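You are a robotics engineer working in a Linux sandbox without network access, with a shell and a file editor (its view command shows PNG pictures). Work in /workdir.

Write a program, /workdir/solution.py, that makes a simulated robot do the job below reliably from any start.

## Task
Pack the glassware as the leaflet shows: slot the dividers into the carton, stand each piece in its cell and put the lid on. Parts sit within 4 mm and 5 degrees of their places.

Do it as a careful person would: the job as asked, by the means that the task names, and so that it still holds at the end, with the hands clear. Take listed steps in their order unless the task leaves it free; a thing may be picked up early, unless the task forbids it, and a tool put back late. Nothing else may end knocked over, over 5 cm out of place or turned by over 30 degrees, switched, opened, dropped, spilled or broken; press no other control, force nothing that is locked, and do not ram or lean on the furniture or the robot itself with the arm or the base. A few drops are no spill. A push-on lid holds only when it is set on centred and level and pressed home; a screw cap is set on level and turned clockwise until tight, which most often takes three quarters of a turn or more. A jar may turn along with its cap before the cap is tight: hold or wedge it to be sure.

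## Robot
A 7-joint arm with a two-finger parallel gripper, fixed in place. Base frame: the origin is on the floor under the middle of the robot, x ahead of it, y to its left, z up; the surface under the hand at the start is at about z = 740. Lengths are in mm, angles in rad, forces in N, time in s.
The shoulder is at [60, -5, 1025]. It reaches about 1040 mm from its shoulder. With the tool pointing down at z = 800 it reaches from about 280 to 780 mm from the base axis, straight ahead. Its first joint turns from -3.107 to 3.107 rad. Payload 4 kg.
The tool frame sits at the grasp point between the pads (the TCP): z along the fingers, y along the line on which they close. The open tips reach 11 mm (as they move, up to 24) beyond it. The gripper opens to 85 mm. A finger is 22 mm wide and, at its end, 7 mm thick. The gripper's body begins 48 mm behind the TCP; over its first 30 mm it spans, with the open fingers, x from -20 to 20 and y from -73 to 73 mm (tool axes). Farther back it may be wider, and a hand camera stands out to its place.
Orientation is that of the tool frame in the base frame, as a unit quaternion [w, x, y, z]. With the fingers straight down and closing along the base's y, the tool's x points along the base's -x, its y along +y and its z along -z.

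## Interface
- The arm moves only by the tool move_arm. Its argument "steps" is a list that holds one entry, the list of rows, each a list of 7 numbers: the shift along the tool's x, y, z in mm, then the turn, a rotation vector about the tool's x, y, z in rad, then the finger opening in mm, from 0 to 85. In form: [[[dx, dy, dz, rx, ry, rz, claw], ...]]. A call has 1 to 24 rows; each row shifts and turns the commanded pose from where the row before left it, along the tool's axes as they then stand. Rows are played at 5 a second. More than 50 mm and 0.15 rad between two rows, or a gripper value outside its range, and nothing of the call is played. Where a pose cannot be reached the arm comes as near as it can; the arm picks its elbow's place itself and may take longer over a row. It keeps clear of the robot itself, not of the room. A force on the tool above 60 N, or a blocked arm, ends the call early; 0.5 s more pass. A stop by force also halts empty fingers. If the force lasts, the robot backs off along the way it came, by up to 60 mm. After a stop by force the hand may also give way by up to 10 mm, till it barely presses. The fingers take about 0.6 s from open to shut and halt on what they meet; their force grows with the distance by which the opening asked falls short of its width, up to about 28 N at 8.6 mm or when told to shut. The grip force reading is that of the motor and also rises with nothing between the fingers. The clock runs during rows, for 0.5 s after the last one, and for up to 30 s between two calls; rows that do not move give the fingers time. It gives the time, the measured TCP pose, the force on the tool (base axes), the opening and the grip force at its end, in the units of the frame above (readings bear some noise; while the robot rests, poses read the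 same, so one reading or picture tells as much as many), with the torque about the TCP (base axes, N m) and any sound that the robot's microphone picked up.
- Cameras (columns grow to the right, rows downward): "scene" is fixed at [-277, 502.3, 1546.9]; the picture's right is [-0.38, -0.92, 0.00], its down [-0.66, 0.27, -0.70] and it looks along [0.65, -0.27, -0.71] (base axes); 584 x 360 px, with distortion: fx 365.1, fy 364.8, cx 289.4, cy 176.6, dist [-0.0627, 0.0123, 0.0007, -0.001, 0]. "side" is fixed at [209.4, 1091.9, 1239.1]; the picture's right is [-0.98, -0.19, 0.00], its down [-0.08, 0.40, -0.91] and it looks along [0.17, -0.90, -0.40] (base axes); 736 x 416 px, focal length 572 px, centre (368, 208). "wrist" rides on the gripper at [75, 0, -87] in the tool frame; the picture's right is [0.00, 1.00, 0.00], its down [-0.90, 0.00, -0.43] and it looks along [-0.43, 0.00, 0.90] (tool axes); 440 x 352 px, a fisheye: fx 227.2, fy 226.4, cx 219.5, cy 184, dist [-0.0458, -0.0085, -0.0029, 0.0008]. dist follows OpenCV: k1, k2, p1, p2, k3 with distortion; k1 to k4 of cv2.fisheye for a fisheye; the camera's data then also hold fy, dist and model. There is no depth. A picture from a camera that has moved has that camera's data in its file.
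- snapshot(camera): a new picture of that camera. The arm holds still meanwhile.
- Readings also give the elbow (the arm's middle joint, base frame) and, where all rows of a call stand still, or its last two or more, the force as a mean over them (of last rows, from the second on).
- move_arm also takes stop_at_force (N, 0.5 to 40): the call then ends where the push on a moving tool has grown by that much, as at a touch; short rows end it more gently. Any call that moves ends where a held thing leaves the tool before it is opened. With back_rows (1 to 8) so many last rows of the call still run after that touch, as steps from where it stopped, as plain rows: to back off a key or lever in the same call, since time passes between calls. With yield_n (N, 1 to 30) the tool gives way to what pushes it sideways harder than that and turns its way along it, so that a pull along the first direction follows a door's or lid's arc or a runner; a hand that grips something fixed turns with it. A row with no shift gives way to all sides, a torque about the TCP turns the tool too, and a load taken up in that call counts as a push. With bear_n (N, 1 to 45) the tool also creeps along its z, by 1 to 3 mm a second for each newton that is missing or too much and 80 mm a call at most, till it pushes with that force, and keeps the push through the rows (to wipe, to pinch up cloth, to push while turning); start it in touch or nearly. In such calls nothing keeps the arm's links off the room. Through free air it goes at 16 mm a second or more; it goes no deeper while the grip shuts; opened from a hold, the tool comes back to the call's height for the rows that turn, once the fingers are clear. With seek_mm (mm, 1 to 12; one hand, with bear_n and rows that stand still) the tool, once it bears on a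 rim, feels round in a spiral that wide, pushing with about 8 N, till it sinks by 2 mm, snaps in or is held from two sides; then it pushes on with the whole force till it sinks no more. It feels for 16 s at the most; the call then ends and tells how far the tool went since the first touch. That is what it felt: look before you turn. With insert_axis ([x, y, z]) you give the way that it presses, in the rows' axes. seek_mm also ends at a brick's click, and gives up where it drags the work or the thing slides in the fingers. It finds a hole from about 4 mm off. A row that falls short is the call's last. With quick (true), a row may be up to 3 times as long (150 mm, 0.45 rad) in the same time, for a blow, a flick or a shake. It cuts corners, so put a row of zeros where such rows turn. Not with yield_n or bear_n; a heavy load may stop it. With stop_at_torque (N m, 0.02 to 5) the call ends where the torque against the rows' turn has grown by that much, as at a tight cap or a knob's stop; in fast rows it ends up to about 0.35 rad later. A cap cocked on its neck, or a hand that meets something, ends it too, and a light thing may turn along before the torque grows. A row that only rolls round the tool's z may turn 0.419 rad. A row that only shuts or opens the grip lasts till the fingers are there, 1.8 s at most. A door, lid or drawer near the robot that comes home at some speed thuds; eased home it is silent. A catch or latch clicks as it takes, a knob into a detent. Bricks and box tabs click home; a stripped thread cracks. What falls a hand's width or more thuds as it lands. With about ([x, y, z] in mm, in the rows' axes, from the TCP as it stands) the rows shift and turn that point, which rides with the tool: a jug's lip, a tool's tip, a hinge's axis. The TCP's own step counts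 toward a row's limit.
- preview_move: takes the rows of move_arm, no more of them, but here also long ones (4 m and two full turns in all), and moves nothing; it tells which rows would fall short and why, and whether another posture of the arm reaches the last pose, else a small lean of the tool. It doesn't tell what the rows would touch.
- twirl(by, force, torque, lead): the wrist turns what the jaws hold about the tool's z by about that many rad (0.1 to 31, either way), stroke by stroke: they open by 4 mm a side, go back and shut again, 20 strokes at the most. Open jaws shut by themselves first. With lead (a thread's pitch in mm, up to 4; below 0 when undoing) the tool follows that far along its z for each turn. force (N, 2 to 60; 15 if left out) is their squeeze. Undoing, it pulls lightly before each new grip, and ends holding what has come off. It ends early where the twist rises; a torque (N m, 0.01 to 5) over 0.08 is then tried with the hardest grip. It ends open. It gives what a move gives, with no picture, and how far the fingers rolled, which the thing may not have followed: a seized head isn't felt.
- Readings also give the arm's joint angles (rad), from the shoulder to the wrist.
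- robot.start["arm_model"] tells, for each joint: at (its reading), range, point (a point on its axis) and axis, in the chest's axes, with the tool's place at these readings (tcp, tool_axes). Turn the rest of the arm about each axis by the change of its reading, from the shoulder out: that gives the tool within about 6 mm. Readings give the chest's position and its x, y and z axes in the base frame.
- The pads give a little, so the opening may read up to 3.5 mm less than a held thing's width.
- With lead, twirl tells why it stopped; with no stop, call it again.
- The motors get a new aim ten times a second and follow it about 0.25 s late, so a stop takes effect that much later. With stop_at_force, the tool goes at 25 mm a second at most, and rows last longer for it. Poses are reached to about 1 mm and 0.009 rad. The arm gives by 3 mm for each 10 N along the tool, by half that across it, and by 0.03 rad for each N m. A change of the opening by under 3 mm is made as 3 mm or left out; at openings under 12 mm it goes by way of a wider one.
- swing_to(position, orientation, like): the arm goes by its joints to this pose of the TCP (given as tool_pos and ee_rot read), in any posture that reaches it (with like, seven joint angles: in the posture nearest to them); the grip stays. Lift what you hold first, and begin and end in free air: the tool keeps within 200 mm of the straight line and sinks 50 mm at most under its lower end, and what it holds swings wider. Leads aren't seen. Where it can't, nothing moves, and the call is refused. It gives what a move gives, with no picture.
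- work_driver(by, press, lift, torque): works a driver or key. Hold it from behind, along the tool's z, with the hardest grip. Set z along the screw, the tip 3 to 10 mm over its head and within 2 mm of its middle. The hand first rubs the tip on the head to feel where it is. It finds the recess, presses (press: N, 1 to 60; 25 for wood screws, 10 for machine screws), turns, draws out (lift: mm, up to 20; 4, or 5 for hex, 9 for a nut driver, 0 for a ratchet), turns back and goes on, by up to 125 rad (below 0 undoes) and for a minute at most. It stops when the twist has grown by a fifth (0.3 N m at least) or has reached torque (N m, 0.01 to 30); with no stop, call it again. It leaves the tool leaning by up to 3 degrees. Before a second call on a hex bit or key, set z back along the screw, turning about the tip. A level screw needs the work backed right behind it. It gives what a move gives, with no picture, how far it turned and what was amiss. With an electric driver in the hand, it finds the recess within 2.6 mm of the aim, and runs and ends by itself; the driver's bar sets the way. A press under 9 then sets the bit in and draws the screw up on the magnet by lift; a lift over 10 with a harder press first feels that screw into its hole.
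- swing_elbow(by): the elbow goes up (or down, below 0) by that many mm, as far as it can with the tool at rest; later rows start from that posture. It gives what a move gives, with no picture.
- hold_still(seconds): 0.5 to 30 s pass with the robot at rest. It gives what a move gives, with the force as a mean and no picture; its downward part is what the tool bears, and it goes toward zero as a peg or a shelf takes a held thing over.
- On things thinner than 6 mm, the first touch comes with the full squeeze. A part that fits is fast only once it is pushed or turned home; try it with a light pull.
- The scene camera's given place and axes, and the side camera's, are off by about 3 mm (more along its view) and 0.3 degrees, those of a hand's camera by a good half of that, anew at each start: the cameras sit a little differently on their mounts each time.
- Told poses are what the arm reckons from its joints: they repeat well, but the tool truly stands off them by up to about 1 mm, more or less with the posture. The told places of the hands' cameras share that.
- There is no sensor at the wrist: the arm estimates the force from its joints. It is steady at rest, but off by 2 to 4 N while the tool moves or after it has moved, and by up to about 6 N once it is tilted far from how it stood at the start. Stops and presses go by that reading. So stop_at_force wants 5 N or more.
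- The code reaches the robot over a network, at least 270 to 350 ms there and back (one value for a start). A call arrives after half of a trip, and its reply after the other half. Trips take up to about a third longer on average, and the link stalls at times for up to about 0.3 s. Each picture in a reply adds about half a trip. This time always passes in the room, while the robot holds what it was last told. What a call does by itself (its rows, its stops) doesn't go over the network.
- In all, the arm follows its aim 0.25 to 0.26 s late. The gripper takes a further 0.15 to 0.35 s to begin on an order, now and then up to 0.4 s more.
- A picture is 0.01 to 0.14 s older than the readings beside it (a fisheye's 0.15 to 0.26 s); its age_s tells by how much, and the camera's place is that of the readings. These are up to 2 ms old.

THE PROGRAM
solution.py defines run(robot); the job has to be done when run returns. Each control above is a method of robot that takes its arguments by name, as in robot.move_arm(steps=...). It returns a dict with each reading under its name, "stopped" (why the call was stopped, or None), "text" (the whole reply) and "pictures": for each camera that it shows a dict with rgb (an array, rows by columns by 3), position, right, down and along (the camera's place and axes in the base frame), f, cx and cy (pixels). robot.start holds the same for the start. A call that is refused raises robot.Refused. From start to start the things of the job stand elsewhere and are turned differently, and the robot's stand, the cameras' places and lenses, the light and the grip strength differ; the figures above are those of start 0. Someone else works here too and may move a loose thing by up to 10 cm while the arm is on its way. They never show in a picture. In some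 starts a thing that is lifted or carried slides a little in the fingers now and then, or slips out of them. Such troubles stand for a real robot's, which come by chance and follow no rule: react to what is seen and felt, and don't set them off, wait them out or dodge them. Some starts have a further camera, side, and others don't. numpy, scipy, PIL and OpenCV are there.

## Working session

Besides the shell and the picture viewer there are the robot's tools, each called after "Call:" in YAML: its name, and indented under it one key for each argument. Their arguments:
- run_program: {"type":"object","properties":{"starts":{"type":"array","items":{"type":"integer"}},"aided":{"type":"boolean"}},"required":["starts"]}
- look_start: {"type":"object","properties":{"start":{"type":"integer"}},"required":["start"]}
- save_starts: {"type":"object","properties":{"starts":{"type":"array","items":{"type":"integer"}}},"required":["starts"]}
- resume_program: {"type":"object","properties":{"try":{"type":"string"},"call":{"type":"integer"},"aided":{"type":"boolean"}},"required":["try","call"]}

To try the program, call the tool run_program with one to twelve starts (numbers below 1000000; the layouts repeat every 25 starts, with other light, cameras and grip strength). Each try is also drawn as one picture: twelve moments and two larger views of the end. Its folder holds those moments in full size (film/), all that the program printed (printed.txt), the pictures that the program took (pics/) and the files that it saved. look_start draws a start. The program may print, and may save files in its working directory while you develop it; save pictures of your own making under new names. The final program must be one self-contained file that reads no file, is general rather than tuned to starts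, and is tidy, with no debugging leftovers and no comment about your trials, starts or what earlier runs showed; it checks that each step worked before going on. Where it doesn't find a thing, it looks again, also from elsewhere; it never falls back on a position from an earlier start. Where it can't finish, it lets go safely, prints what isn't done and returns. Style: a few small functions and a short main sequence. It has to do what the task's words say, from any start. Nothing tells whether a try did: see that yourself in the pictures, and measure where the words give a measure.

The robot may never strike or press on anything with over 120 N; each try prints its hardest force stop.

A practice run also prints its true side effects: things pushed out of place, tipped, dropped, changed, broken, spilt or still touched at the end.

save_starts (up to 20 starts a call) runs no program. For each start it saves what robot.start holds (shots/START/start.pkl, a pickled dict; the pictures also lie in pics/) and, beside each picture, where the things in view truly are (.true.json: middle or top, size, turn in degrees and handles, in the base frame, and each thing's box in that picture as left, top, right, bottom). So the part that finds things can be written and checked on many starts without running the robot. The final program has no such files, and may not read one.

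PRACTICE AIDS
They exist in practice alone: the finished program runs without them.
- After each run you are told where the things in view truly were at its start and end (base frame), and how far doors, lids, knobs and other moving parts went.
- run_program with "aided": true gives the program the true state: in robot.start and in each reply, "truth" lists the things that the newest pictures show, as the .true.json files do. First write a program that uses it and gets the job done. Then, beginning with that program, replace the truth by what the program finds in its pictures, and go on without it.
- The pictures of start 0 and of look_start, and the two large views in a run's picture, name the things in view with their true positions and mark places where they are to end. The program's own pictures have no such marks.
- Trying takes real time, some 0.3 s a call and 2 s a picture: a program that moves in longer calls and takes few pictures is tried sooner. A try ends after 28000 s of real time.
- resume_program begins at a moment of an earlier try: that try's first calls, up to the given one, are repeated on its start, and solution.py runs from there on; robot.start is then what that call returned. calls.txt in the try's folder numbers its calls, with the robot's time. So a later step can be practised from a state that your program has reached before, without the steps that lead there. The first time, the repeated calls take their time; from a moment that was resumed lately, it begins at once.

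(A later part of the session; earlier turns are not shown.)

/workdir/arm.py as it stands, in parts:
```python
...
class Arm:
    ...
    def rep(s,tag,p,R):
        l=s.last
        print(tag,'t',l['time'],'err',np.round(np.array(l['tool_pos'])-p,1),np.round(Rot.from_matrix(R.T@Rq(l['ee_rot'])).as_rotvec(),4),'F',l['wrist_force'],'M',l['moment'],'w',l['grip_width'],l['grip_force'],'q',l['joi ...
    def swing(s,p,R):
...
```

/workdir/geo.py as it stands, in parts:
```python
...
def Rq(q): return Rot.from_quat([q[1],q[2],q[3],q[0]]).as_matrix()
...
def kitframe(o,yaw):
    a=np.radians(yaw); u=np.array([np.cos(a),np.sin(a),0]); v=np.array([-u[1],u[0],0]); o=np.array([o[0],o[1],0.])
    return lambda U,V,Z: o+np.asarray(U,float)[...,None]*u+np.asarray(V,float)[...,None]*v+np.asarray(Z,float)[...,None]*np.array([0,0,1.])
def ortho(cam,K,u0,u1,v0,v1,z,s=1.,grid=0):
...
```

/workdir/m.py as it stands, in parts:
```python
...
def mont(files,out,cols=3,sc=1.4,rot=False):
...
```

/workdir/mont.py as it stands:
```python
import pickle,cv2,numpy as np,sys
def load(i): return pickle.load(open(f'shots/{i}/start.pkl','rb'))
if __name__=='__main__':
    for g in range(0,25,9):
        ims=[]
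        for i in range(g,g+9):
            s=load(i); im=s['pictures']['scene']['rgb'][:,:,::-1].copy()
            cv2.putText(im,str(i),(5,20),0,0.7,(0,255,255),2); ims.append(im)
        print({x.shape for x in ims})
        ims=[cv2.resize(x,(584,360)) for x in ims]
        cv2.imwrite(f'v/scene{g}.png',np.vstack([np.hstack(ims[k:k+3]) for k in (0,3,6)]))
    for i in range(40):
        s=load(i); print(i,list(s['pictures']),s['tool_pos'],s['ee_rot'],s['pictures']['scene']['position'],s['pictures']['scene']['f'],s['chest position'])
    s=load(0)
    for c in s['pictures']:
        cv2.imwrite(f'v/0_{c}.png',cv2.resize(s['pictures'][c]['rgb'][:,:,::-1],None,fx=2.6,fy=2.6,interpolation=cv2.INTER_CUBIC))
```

Call:
run_program:
  starts: [0]

```text
start 0: the program ran to its end; ended at 98 s after 54 calls; force stops 0; side effects: none; picture: runs/005_start0/film.png
truly, at the start (base frame, mm): long divider strip middle [389.0, 148.0, 782.0], turned -45.0 degrees; long divider strip middle [417.0, 177.0, 782.0], turned -45.0 degrees; short divider strip middle [583.0, -60.0, 782.0], turned -45.0 degrees; short divider strip middle [608.0, -35.0, 782.0], turned -45.0 degrees; short divider strip middle [633.0, -11.0, 782.0], turned -45.0 degrees; small beaker middle [262.0, 297.0, 792.0], turned -45.0 degrees; small beaker middle [318.0, 354.0, 792.0], turned -45.0 degrees; small beaker middle [375.0, 410.0, 792.0], turned -45.0 degrees; small beaker middle [431.0, 467.0, 792.0], turned -45.0 degrees; cordial glass middle [93.0, 454.0, 792.0], turned 172.0 degrees; cordial glass middle [262.0, 410.0, 792.0], turned -45.0 degrees; cordial glass middle [318.0, 467.0, 792.0], turned -45.0 degrees; cordial glass middle [375.0, 523.0, 792.0], turned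 -45.0 degrees; spice jar middle [148.0, 410.0, 792.0], turned -45.0 degrees; spice jar middle [205.0, 467.0, 792.0], turned -45.0 degrees; spice jar middle [255.0, 535.0, 792.0], turned -87.0 degrees
truly, at the end (base frame, mm): long divider strip middle [389.0, 148.0, 782.0], turned -45.0 degrees; long divider strip middle [417.0, 177.0, 782.0], turned -45.0 degrees; short divider strip middle [583.0, -60.0, 782.0], turned -45.0 degrees; short divider strip middle [608.0, -35.0, 782.0], turned -45.0 degrees; short divider strip middle [633.0, -11.0, 782.0], turned -45.0 degrees; small beaker middle [262.0, 297.0, 792.0], turned -45.0 degrees; small beaker middle [318.0, 354.0, 792.0], turned -45.0 degrees; small beaker middle [375.0, 410.0, 792.0], turned -45.0 degrees; small beaker middle [431.0, 467.0, 792.0], turned -45.0 degrees; cordial glass middle [93.0, 454.0, 792.0], turned 172.0 degrees; cordial glass middle [262.0, 410.0, 792.0], turned -45.0 degrees; cordial glass middle [318.0, 467.0, 792.0], turned -45.0 degrees; cordial glass middle [375.0, 523.0, 792.0], turned -45.0 degrees; spice jar middle [148.0, 410.0, 792.0], turned -45.0 degrees; spice jar middle [205.0, 467.0, 792.0], turned -45.0 degrees; spice jar middle [255.0, 535.0, 792.0], turned -87.0 degrees
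    1.16  1.03] 0.0
swing t 57.3 err [ 0.   0.5 -0.5] [ 0.004 -0.    -0.   ] F [-0.3, 0.1, 1.5] M [-0.14, -0.08, -0.02] w 85.3 0.2 q [0.552, 0.623, 0.017, 1.367, -0.014, 1.152, -0.531]  []
   like [ 0.54  0.62 -0.    1.36  0.    1.15 -0.54] 0.0
swing t 60.7 err [ 0.2 -0.3 -0.3] [ 0.0055 -0.0023  0.005 ] F [1.2, 3.8, 0.2] M [-0.69, 0.14, -0.07] w 85.3 0.1 q [0.417, 0.354, 0.0, 2.039, -0.003, 0.745, -1.204]  []
   like [ 0.41  0.36 -0.01  2.03  0.01  0.75 -1.21] 0.0
swing t 66.8 err [ 0.   0.4 -0.4] [-0.0008  0.0018 -0.0005] F [0.8, 2.8, 1.0] M [-0.43, -0.02, 0.02] w 85.3 0.2 q [0.356, 0.305, -0.042, 2.119, 0.021, 0.716, 0.372]  []
   like [ 0.37  0.3  -0.02  2.12  0.01  0.72  0.39] 0.0
go t 69.3 err [-1.4 -1.2  5.2] [-0.0027 -0.1115 -0.0025] F [-0.1, 0.3, 2.5] M [-0.3, 0.06, 0.02] w 85.3 0.0 q [-0.515, 0.421, -0.838, 2.532, -0.468, -0.119, 1.052]  ['out of reach, approached as far as the arm can: row 5 (row 5: joint 4 at its end (1 is at the shoulder); short by 6.0 mm and 0.105 rad)']
go t 71.9 err [3.2 2.7 3.2] [ 0.0002 -0.1104  0.0024] F [-1.2, 0.3, 0.8] M [-0.1, -0.36, 0.0] w 85.3 0.1 q [0.429, 0.386, -0.033, 1.892, 0.059, 0.97, 0.286]  []
swing t 76.2 err [-0.8 -0.  -0.8] [-0.0015 -0.0037  0.0005] F [-0.5, 3.2, 0.8] M [-0.65, 0.06, -0.07] w 85.3 0.1 q [-0.112, 0.644, 0.01, 1.435, -0.007, 1.068, -0.663]  []
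   like [-0.12  0.64 -0.    1.43  0.    1.06 -0.67] 0.0
swing t 82.2 err [-0.3 -0.1 -0.7] [-0.0037 -0.0015  0.004 ] F [1.6, 2.0, 0.7] M [-0.4, 0.16, 0.06] w 85.3 0.2 q [-0.178, 0.606, -0.028, 1.508, 0.023, 1.028, 0.927]  []
   like [-0.17  0.6  -0.    1.51  0.    1.03  0.95] 0.0
go t 84.7 err [ 0.2  0.7 -0.1] [ 0.0045 -0.0031 -0.0037] F [-1.1, 0.1, 1.1] M [-0.17, -0.23, -0.07] w 85.3 0.1 q [-0.843, 0.728, -0.553, 1.864, -0.469, 0.466, 1.641]  []
go t 87.4 err [-0.4 -0.5 -0.6] [-0.0037 -0.0015 -0.0031] F [0.6, -0.2, 0.1] M [0.0, -0.06, 0.03] w 85.3 0.1 q [0.012, 0.752, -0.038, 0.892, 0.03, 1.496, 0.744]  []
go t 89.2 err [-0.3  0.5 -0.7] [-0.0029 -0.0034 -0.0031] F [1.1, 0.7, -1.1] M [-0.26, 0.05, -0.03] w 85.3 0.1 q [0.07, 0.895, -0.037, 0.833, 0.033, 1.414, 0.691]  []
swing t 95.4 err [-0.1  0.6 -0.1] [ 0.0026  0.0011 -0.0014] F [2.8, 2.3, 1.7] M [-0.38, 0.3, 0.01] w 85.3 0.1 q [0.166, 0.897, 0.033, 0.827, -0.026, 1.415, -0.925]  []
   like [ 0.16  0.9   0.01  0.82 -0.01  1.42 -0.94] 0.0
go t 97.5 err [ 0.1 -0.5 -0.8] [ 0.0025 -0.0022  0.0012] F [2.6, 2.0, -2.1] M [-0.33, 0.06, -0.33] w 85.3 0.0 q [0.688, 0.646, 0.262, 1.4, 0.382, 0.991, -1.468]  []
```

```bash
cd /workdir; cat > t2.py <<'E'
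import pickle,m,sys,cv2
L=pickle.load(open(sys.argv[1]+'/log.pkl','rb'))
idx=eval(sys.argv[2]); ims=[]
for i in idx:
    im=L[i]['rgb'][:,:,::-1].copy(); cv2.putText(im,str(i),(3,16),0,0.55,(0,255,255),1); ims.append(im)
m.mont(ims,sys.argv[5] if len(sys.argv)>5 else 'v/a.png',int(sys.argv[3]),float(sys.argv[4]))
E
python3 t2.py runs/005_start0 "[2,3,4,5]" 2 2.1; python3 t2.py runs/005_start0 "[0,8,10,13,16,18,22,24,26]" 3 1.4 v/b.png
```

```text
(no output)
```

View /workdir/v/a.png

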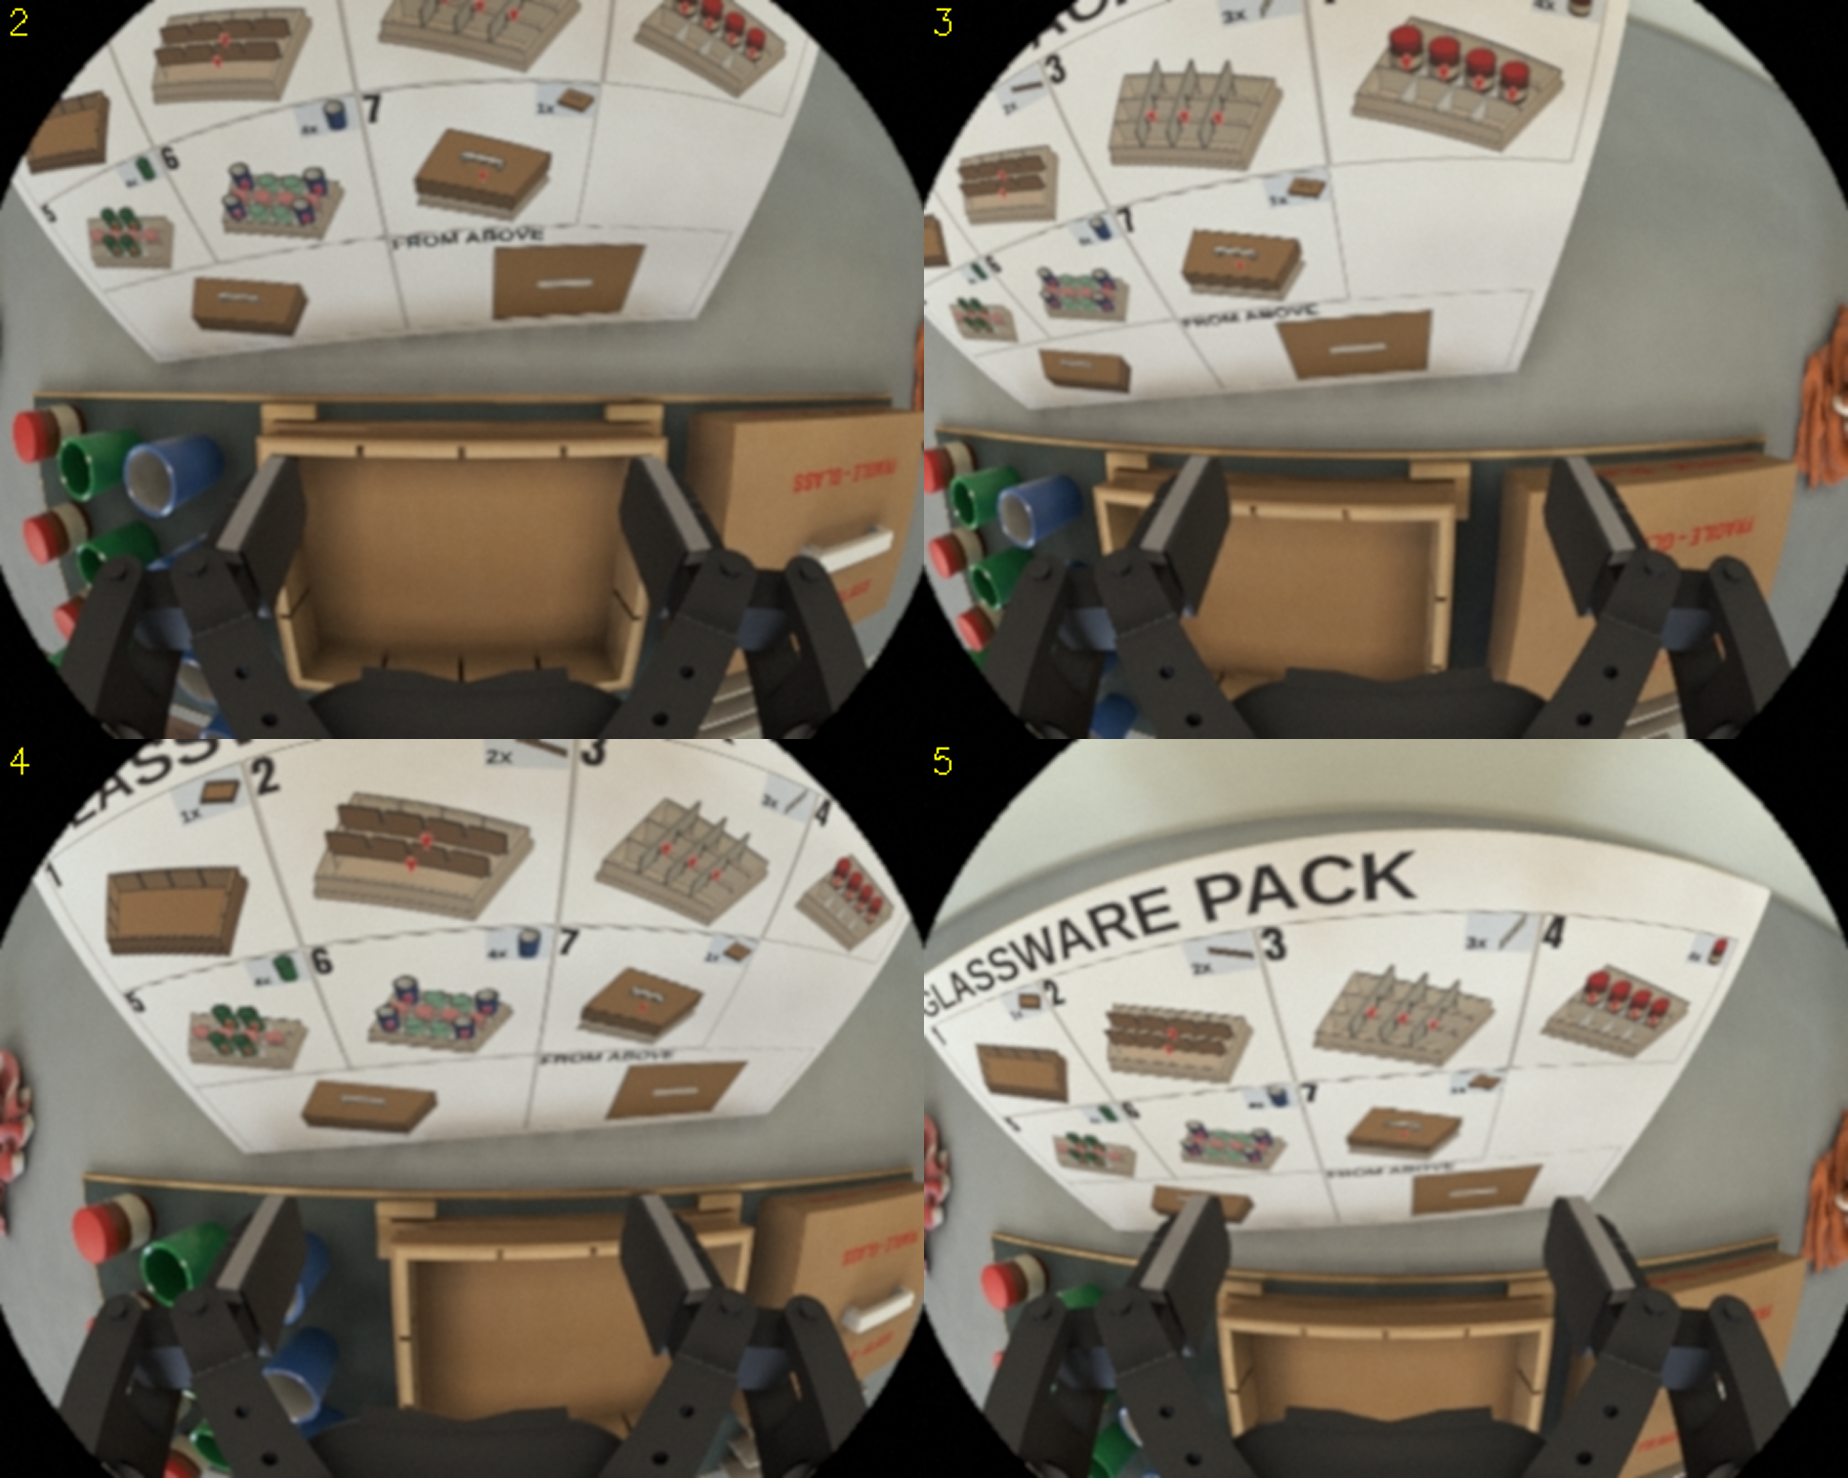

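View /workdir/v/b.png

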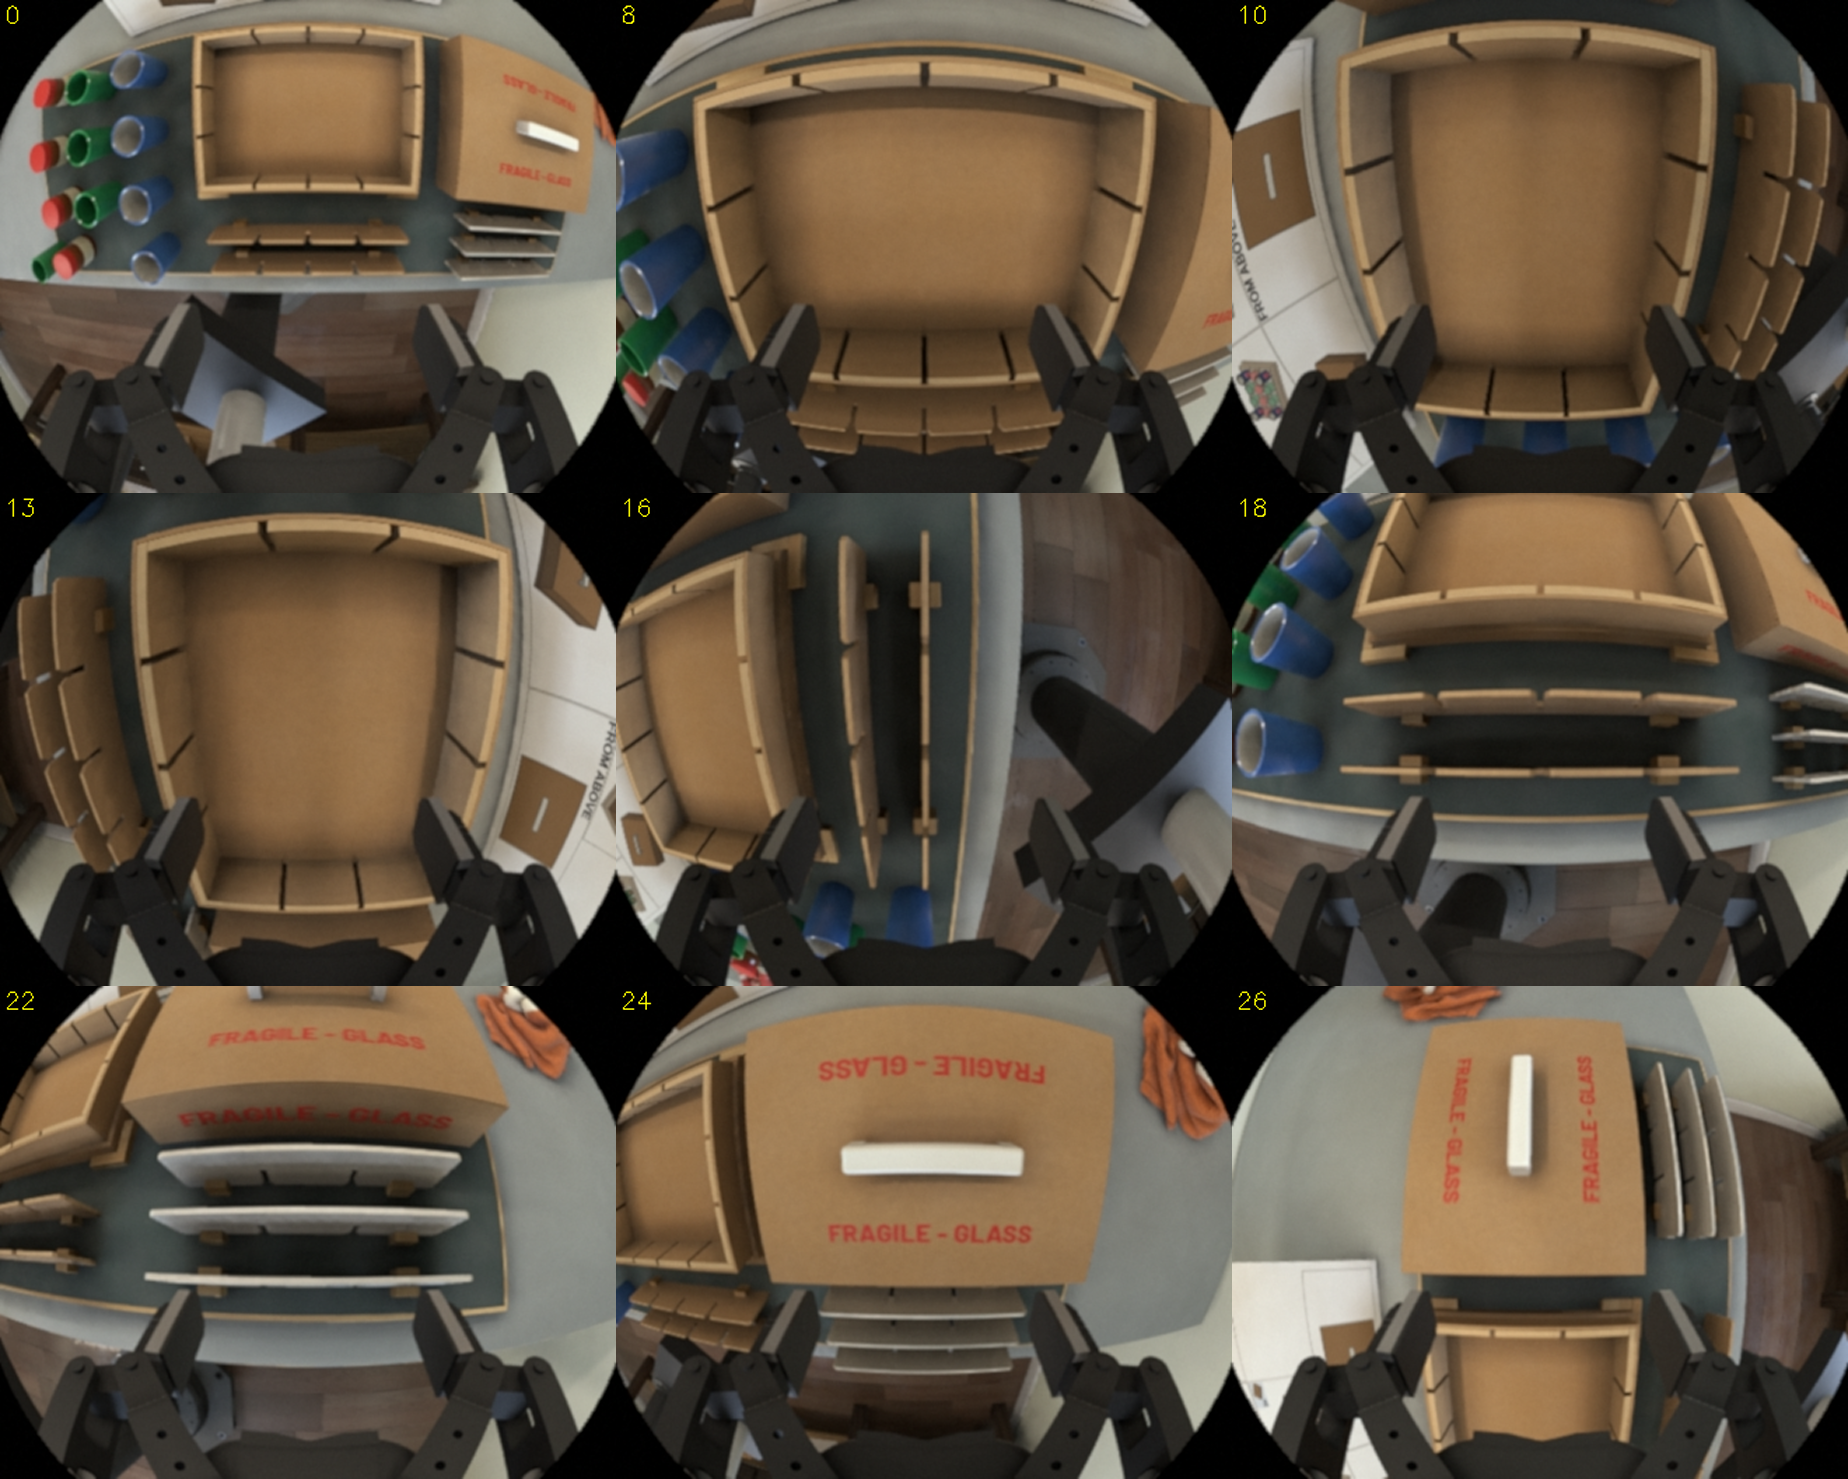

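```bash
cd /workdir; cat > t3.py <<'E'
from geo import *
import pickle,m
L=pickle.load(open('runs/005_start0/log.pkl','rb'))
K=kitframe((388.9,148.5),-45)
ims=[ortho(L[i],K,-150,150,70,290,814,3,20) for i in (8,10,13,6)]
m.mont(ims,'v/a.png',2,1)
E
python3 t3.py
```

```text
(no output)
```

View /workdir/v/a.png

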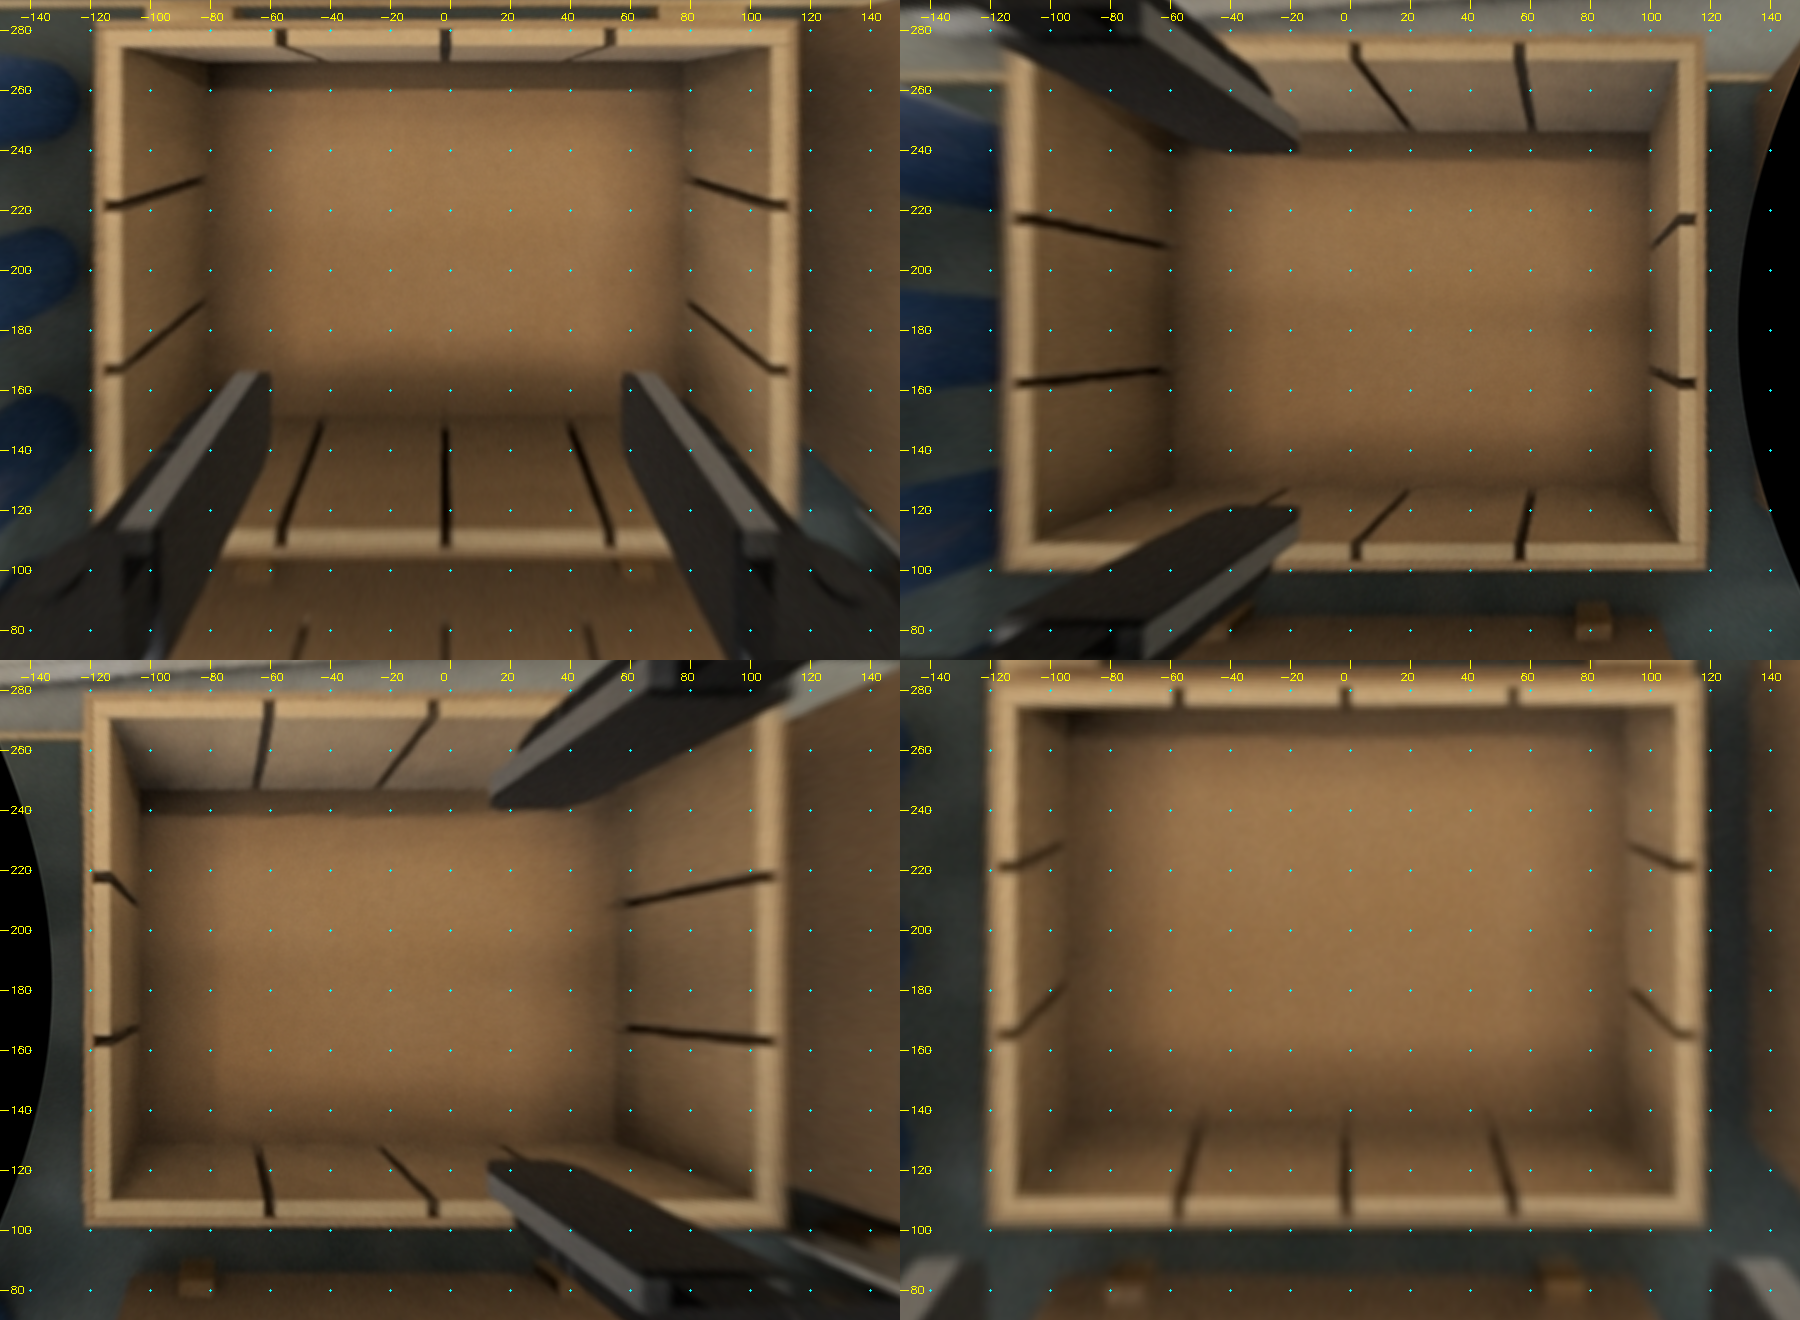

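```bash
cd /workdir; cat > t4.py <<'E'
from geo import *
import pickle,m
from mont import load
ims=[]
for i in range(14):
    s=load(i); c=s['pictures']['wrist']; R=Rq(s['ee_rot']); Rc=np.c_[c['right'],c['down'],c['along']]
    print(i,(R.T@(c['position']-s['tool_pos'])).round(1),(R.T@Rc).T.round(4).ravel(),c['f'],c['fy'],c['cx'],c['cy'],c['dist'],c['rgb'].shape)
    im=c['rgb'][:,:,::-1].copy(); ims.append(im)
m.mont(ims[:12],'v/a.png',4,1.05)
E
python3 t4.py
```

```text
0 [ 76.1   2.  -85.8] [ 4.000e-04  1.000e+00  1.000e-04 -9.024e-01  4.000e-04 -4.308e-01
 -4.308e-01  0.000e+00  9.024e-01] 227.2 226.4 219.5 184.0 [-0.0458 -0.0085 -0.0029  0.0008] (352, 440, 3)
1 [ 75.9   1.  -85.9] [-5.000e-04  1.000e+00 -1.200e-03 -9.028e-01 -9.000e-04 -4.300e-01
 -4.300e-01  9.000e-04  9.028e-01] 227.2 226.4 219.5 184.0 [-0.0458 -0.0085 -0.0029  0.0008] (352, 440, 3)
2 [ 76.4  -0.8 -86.2] [-3.000e-04  1.000e+00  1.000e-03 -9.027e-01  2.000e-04 -4.303e-01
 -4.303e-01 -1.100e-03  9.027e-01] 227.2 226.4 219.5 184.0 [-0.0458 -0.0085 -0.0029  0.0008] (352, 440, 3)
3 [ 76.4  -0.3 -85.8] [-6.000e-04  1.000e+00  1.000e-03 -9.031e-01 -1.000e-04 -4.295e-01
 -4.295e-01 -1.100e-03  9.031e-01] 227.2 226.4 219.5 184.0 [-0.0458 -0.0085 -0.0029  0.0008] (352, 440, 3)
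4 [ 74.9   1.3 -86.4] [-6.000e-04  1.000e+00 -7.000e-04 -9.026e-01 -8.000e-04 -4.306e-01
 -4.306e-01  3.000e-04  9.026e-01] 227.2 226.4 219.5 184.0 [-0.0458 -0.0085 -0.0029  0.0008] (352, 440, 3)
5 [ 76.   -0.9 -86.3] [ 7.000e-04  1.000e+00  1.900e-03 -9.022e-01  1.500e-03 -4.313e-01
 -4.313e-01 -1.400e-03  9.022e-01] 227.2 226.4 219.5 184.0 [-0.0458 -0.0085 -0.0029  0.0008] (352, 440, 3)
6 [ 74.1  -0.6 -86.2] [ 3.000e-03  1.000e+00  7.000e-04 -9.033e-01  3.000e-03 -4.290e-01
 -4.290e-01  6.000e-04  9.033e-01] 227.2 226.4 219.5 184.0 [-0.0458 -0.0085 -0.0029  0.0008] (352, 440, 3)
7 [ 73.8   0.  -86.1] [ 8.000e-04  1.000e+00 -1.400e-03 -9.027e-01  2.000e-04 -4.302e-01
 -4.302e-01  1.600e-03  9.027e-01] 227.2 226.4 219.5 184.0 [-0.0458 -0.0085 -0.0029  0.0008] (352, 440, 3)
8 [ 76.2   1.2 -86. ] [ 1.500e-03  1.000e+00  1.000e-04 -9.028e-01  1.400e-03 -4.302e-01
 -4.302e-01  5.000e-04  9.028e-01] 227.2 226.4 219.5 184.0 [-0.0458 -0.0085 -0.0029  0.0008] (352, 440, 3)
9 [ 73.2  -0.3 -85.8] [-1.400e-03  1.000e+00  0.000e+00 -9.026e-01 -1.200e-03 -4.305e-01
 -4.305e-01 -6.000e-04  9.026e-01] 227.2 226.4 219.5 184.0 [-0.0458 -0.0085 -0.0029  0.0008] (352, 440, 3)
10 [ 73.4  -1.1 -85.9] [ 1.300e-03  1.000e+00 -1.000e-03 -9.025e-01  7.000e-04 -4.306e-01
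 -4.306e-01  1.400e-03  9.025e-01] 227.2 226.4 219.5 184.0 [-0.0458 -0.0085 -0.0029  0.0008] (352, 440, 3)
11 [ 74.2   1.6 -86.3] [ 7.000e-04  1.000e+00  9.000e-04 -9.030e-01  9.000e-04 -4.298e-01
 -4.298e-01 -6.000e-04  9.030e-01] 227.2 226.4 219.5 184.0 [-0.0458 -0.0085 -0.0029  0.0008] (352, 440, 3)
12 [ 76.2   0.  -86.6] [ 1.000e-03  1.000e+00 -2.500e-03 -9.029e-01 -1.000e-04 -4.298e-01
 -4.298e-01  2.700e-03  9.029e-01] 227.2 226.4 219.5 184.0 [-0.0458 -0.0085 -0.0029  0.0008] (352, 440, 3)
13 [ 73.7  -0.1 -86.5] [ 0.000e+00  1.000e+00 -1.200e-03 -9.021e-01 -5.000e-04 -4.317e-01
 -4.317e-01  1.200e-03  9.021e-01] 227.2 226.4 219.5 184.0 [-0.0458 -0.0085 -0.0029  0.0008] (352, 440, 3)
```

View /workdir/v/a.png

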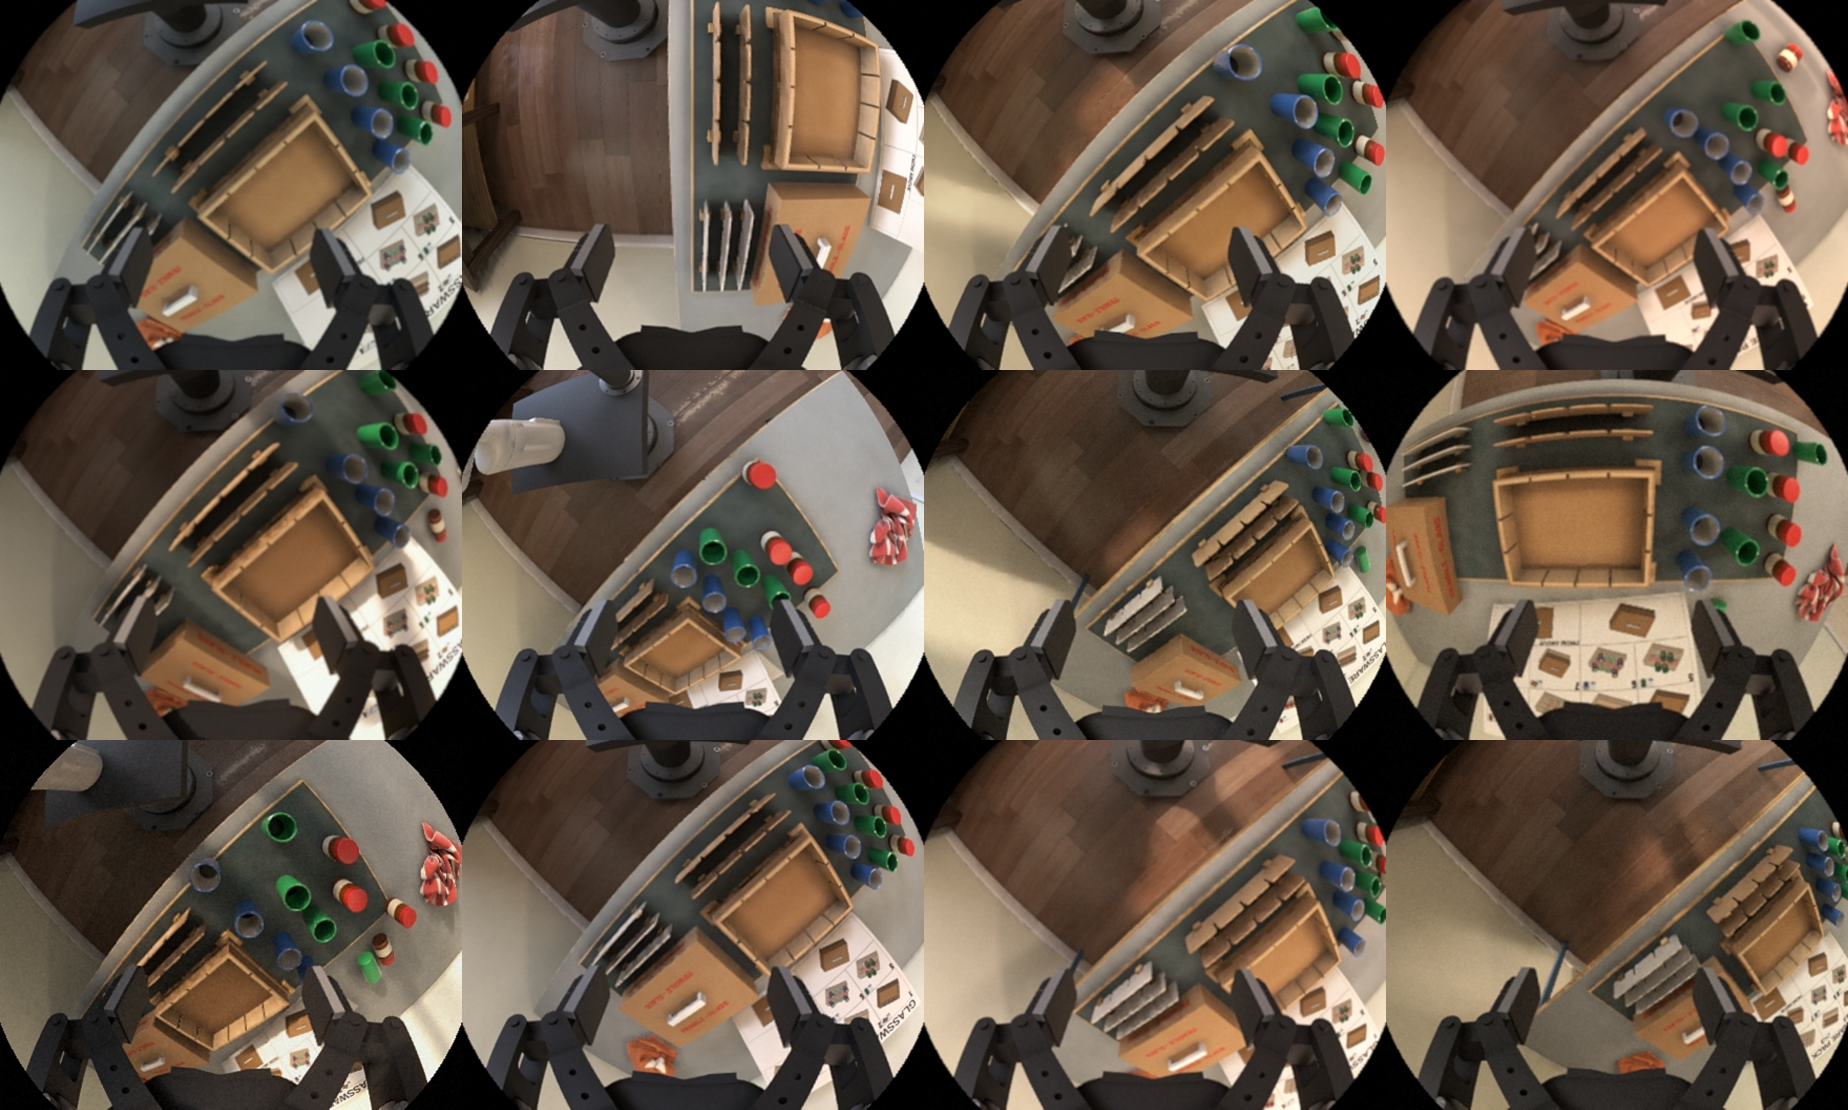

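```bash
cd /workdir; cat > t5.py <<'E'
from geo import *
import pickle,m
from mont import load
S=[load(i) for i in range(40)]
G=np.array([s['pictures']['wrist']['rgb'].astype(np.float32).mean(2) for s in S])
med=np.median(G,0); mx=np.percentile(G,90,0)
cv2.imwrite('v/a.png',cv2.resize(np.hstack([med,mx]),None,fx=2,fy=2,interpolation=cv2.INTER_CUBIC).clip(0,255).astype(np.uint8))
from scipy.ndimage import map_coordinates,gaussian_filter1d
def edge(g,p0,p1,w):
    p0=np.array(p0,float);p1=np.array(p1,float);t=np.linspace(0,1,101);d=(p1-p0);n=np.array([-d[1],d[0]])/np.linalg.norm(d)
    pr=np.mean([map_coordinates(g,(p0+t[:,None]*d+k*n).T[::-1],order=3) for k in range(-w,w+1)],0)
    gr=np.abs(gaussian_filter1d(pr,4,order=1)); return np.argmax(gr)/100*np.linalg.norm(d)
for i,s in enumerate(S[:25]):
    c=s['pictures']['wrist']; R=Rq(s['ee_rot'])
    print(i,(R.T@(c['position']-s['tool_pos'])).round(1),s['grip_width'],np.round([edge(G[i],(138,236),(152,236),3),edge(G[i],(301,236),(287,236),3),edge(G[i],(185,326),(185,312),4),edge(G[i],(255,326),(255,312),4)],2))
E
python3 t5.py
```

```text
0 [ 76.1   2.  -85.8] 85.3 [9.1  5.32 7.7  7.56]
1 [ 75.9   1.  -85.9] 85.1 [ 6.72  9.24 13.16 13.3 ]
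2 [ 76.4  -0.8 -86.2] 85.2 [ 1.96 11.48 10.08 10.36]
3 [ 76.4  -0.3 -85.8] 85.1 [4.2  7.84 7.28 7.14]
4 [ 74.9   1.3 -86.4] 85.2 [12.32  3.36 12.04 12.18]
5 [ 76.   -0.9 -86.3] 85.1 [ 8.4   7.   10.08  9.8 ]
6 [ 74.1  -0.6 -86.2] 85.3 [4.9  6.86 6.16 6.16]
7 [ 73.8   0.  -86.1] 85.2 [ 5.74 12.04  9.8   9.94]
8 [ 76.2   1.2 -86. ] 85.1 [ 5.46 13.16 13.3  13.3 ]
9 [ 73.2  -0.3 -85.8] 85.1 [ 2.1  10.5   9.38  9.52]
10 [ 73.4  -1.1 -85.9] 85.3 [5.88 8.96 9.94 9.94]
11 [ 74.2   1.6 -86.3] 85.3 [ 7.98  9.52 13.16 13.16]
12 [ 76.2   0.  -86.6] 85.1 [ 6.72  5.6  11.9  12.32]
13 [ 73.7  -0.1 -86.5] 85.1 [7.98 5.46 8.4  8.26]
14 [ 74.4  -1.6 -85.8] 85.2 [ 1.26 13.02 11.34 11.9 ]
15 [ 73.7  -0.5 -85.9] 85.3 [ 6.72 12.74  9.52  8.82]
16 [ 75.9  -1.7 -85.8] 85.0 [5.74 9.1  9.1  9.24]
17 [ 75.   -1.2 -86.4] 85.3 [ 0.84  5.32 11.06 10.78]
18 [ 75.3   1.6 -86.1] 85.3 [6.72 5.32 5.6  5.74]
19 [ 74.5  -1.3 -86.3] 85.3 [ 7.84  6.72 11.06 11.06]
20 [ 75.5  -1.4 -85.9] 85.2 [ 7.84  8.82 13.16 13.3 ]
21 [ 73.8   0.2 -86.3] 85.2 [12.6   6.16  9.52  9.52]
22 [ 74.   -1.4 -86.3] 85.0 [ 8.26  5.46  6.86 13.02]
23 [ 74.3  -0.7 -86.3] 85.1 [ 9.24  9.24 11.06 11.2 ]
24 [ 73.5  -0.3 -85.9] 85.2 [ 9.24  6.72 13.44 13.44]
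```

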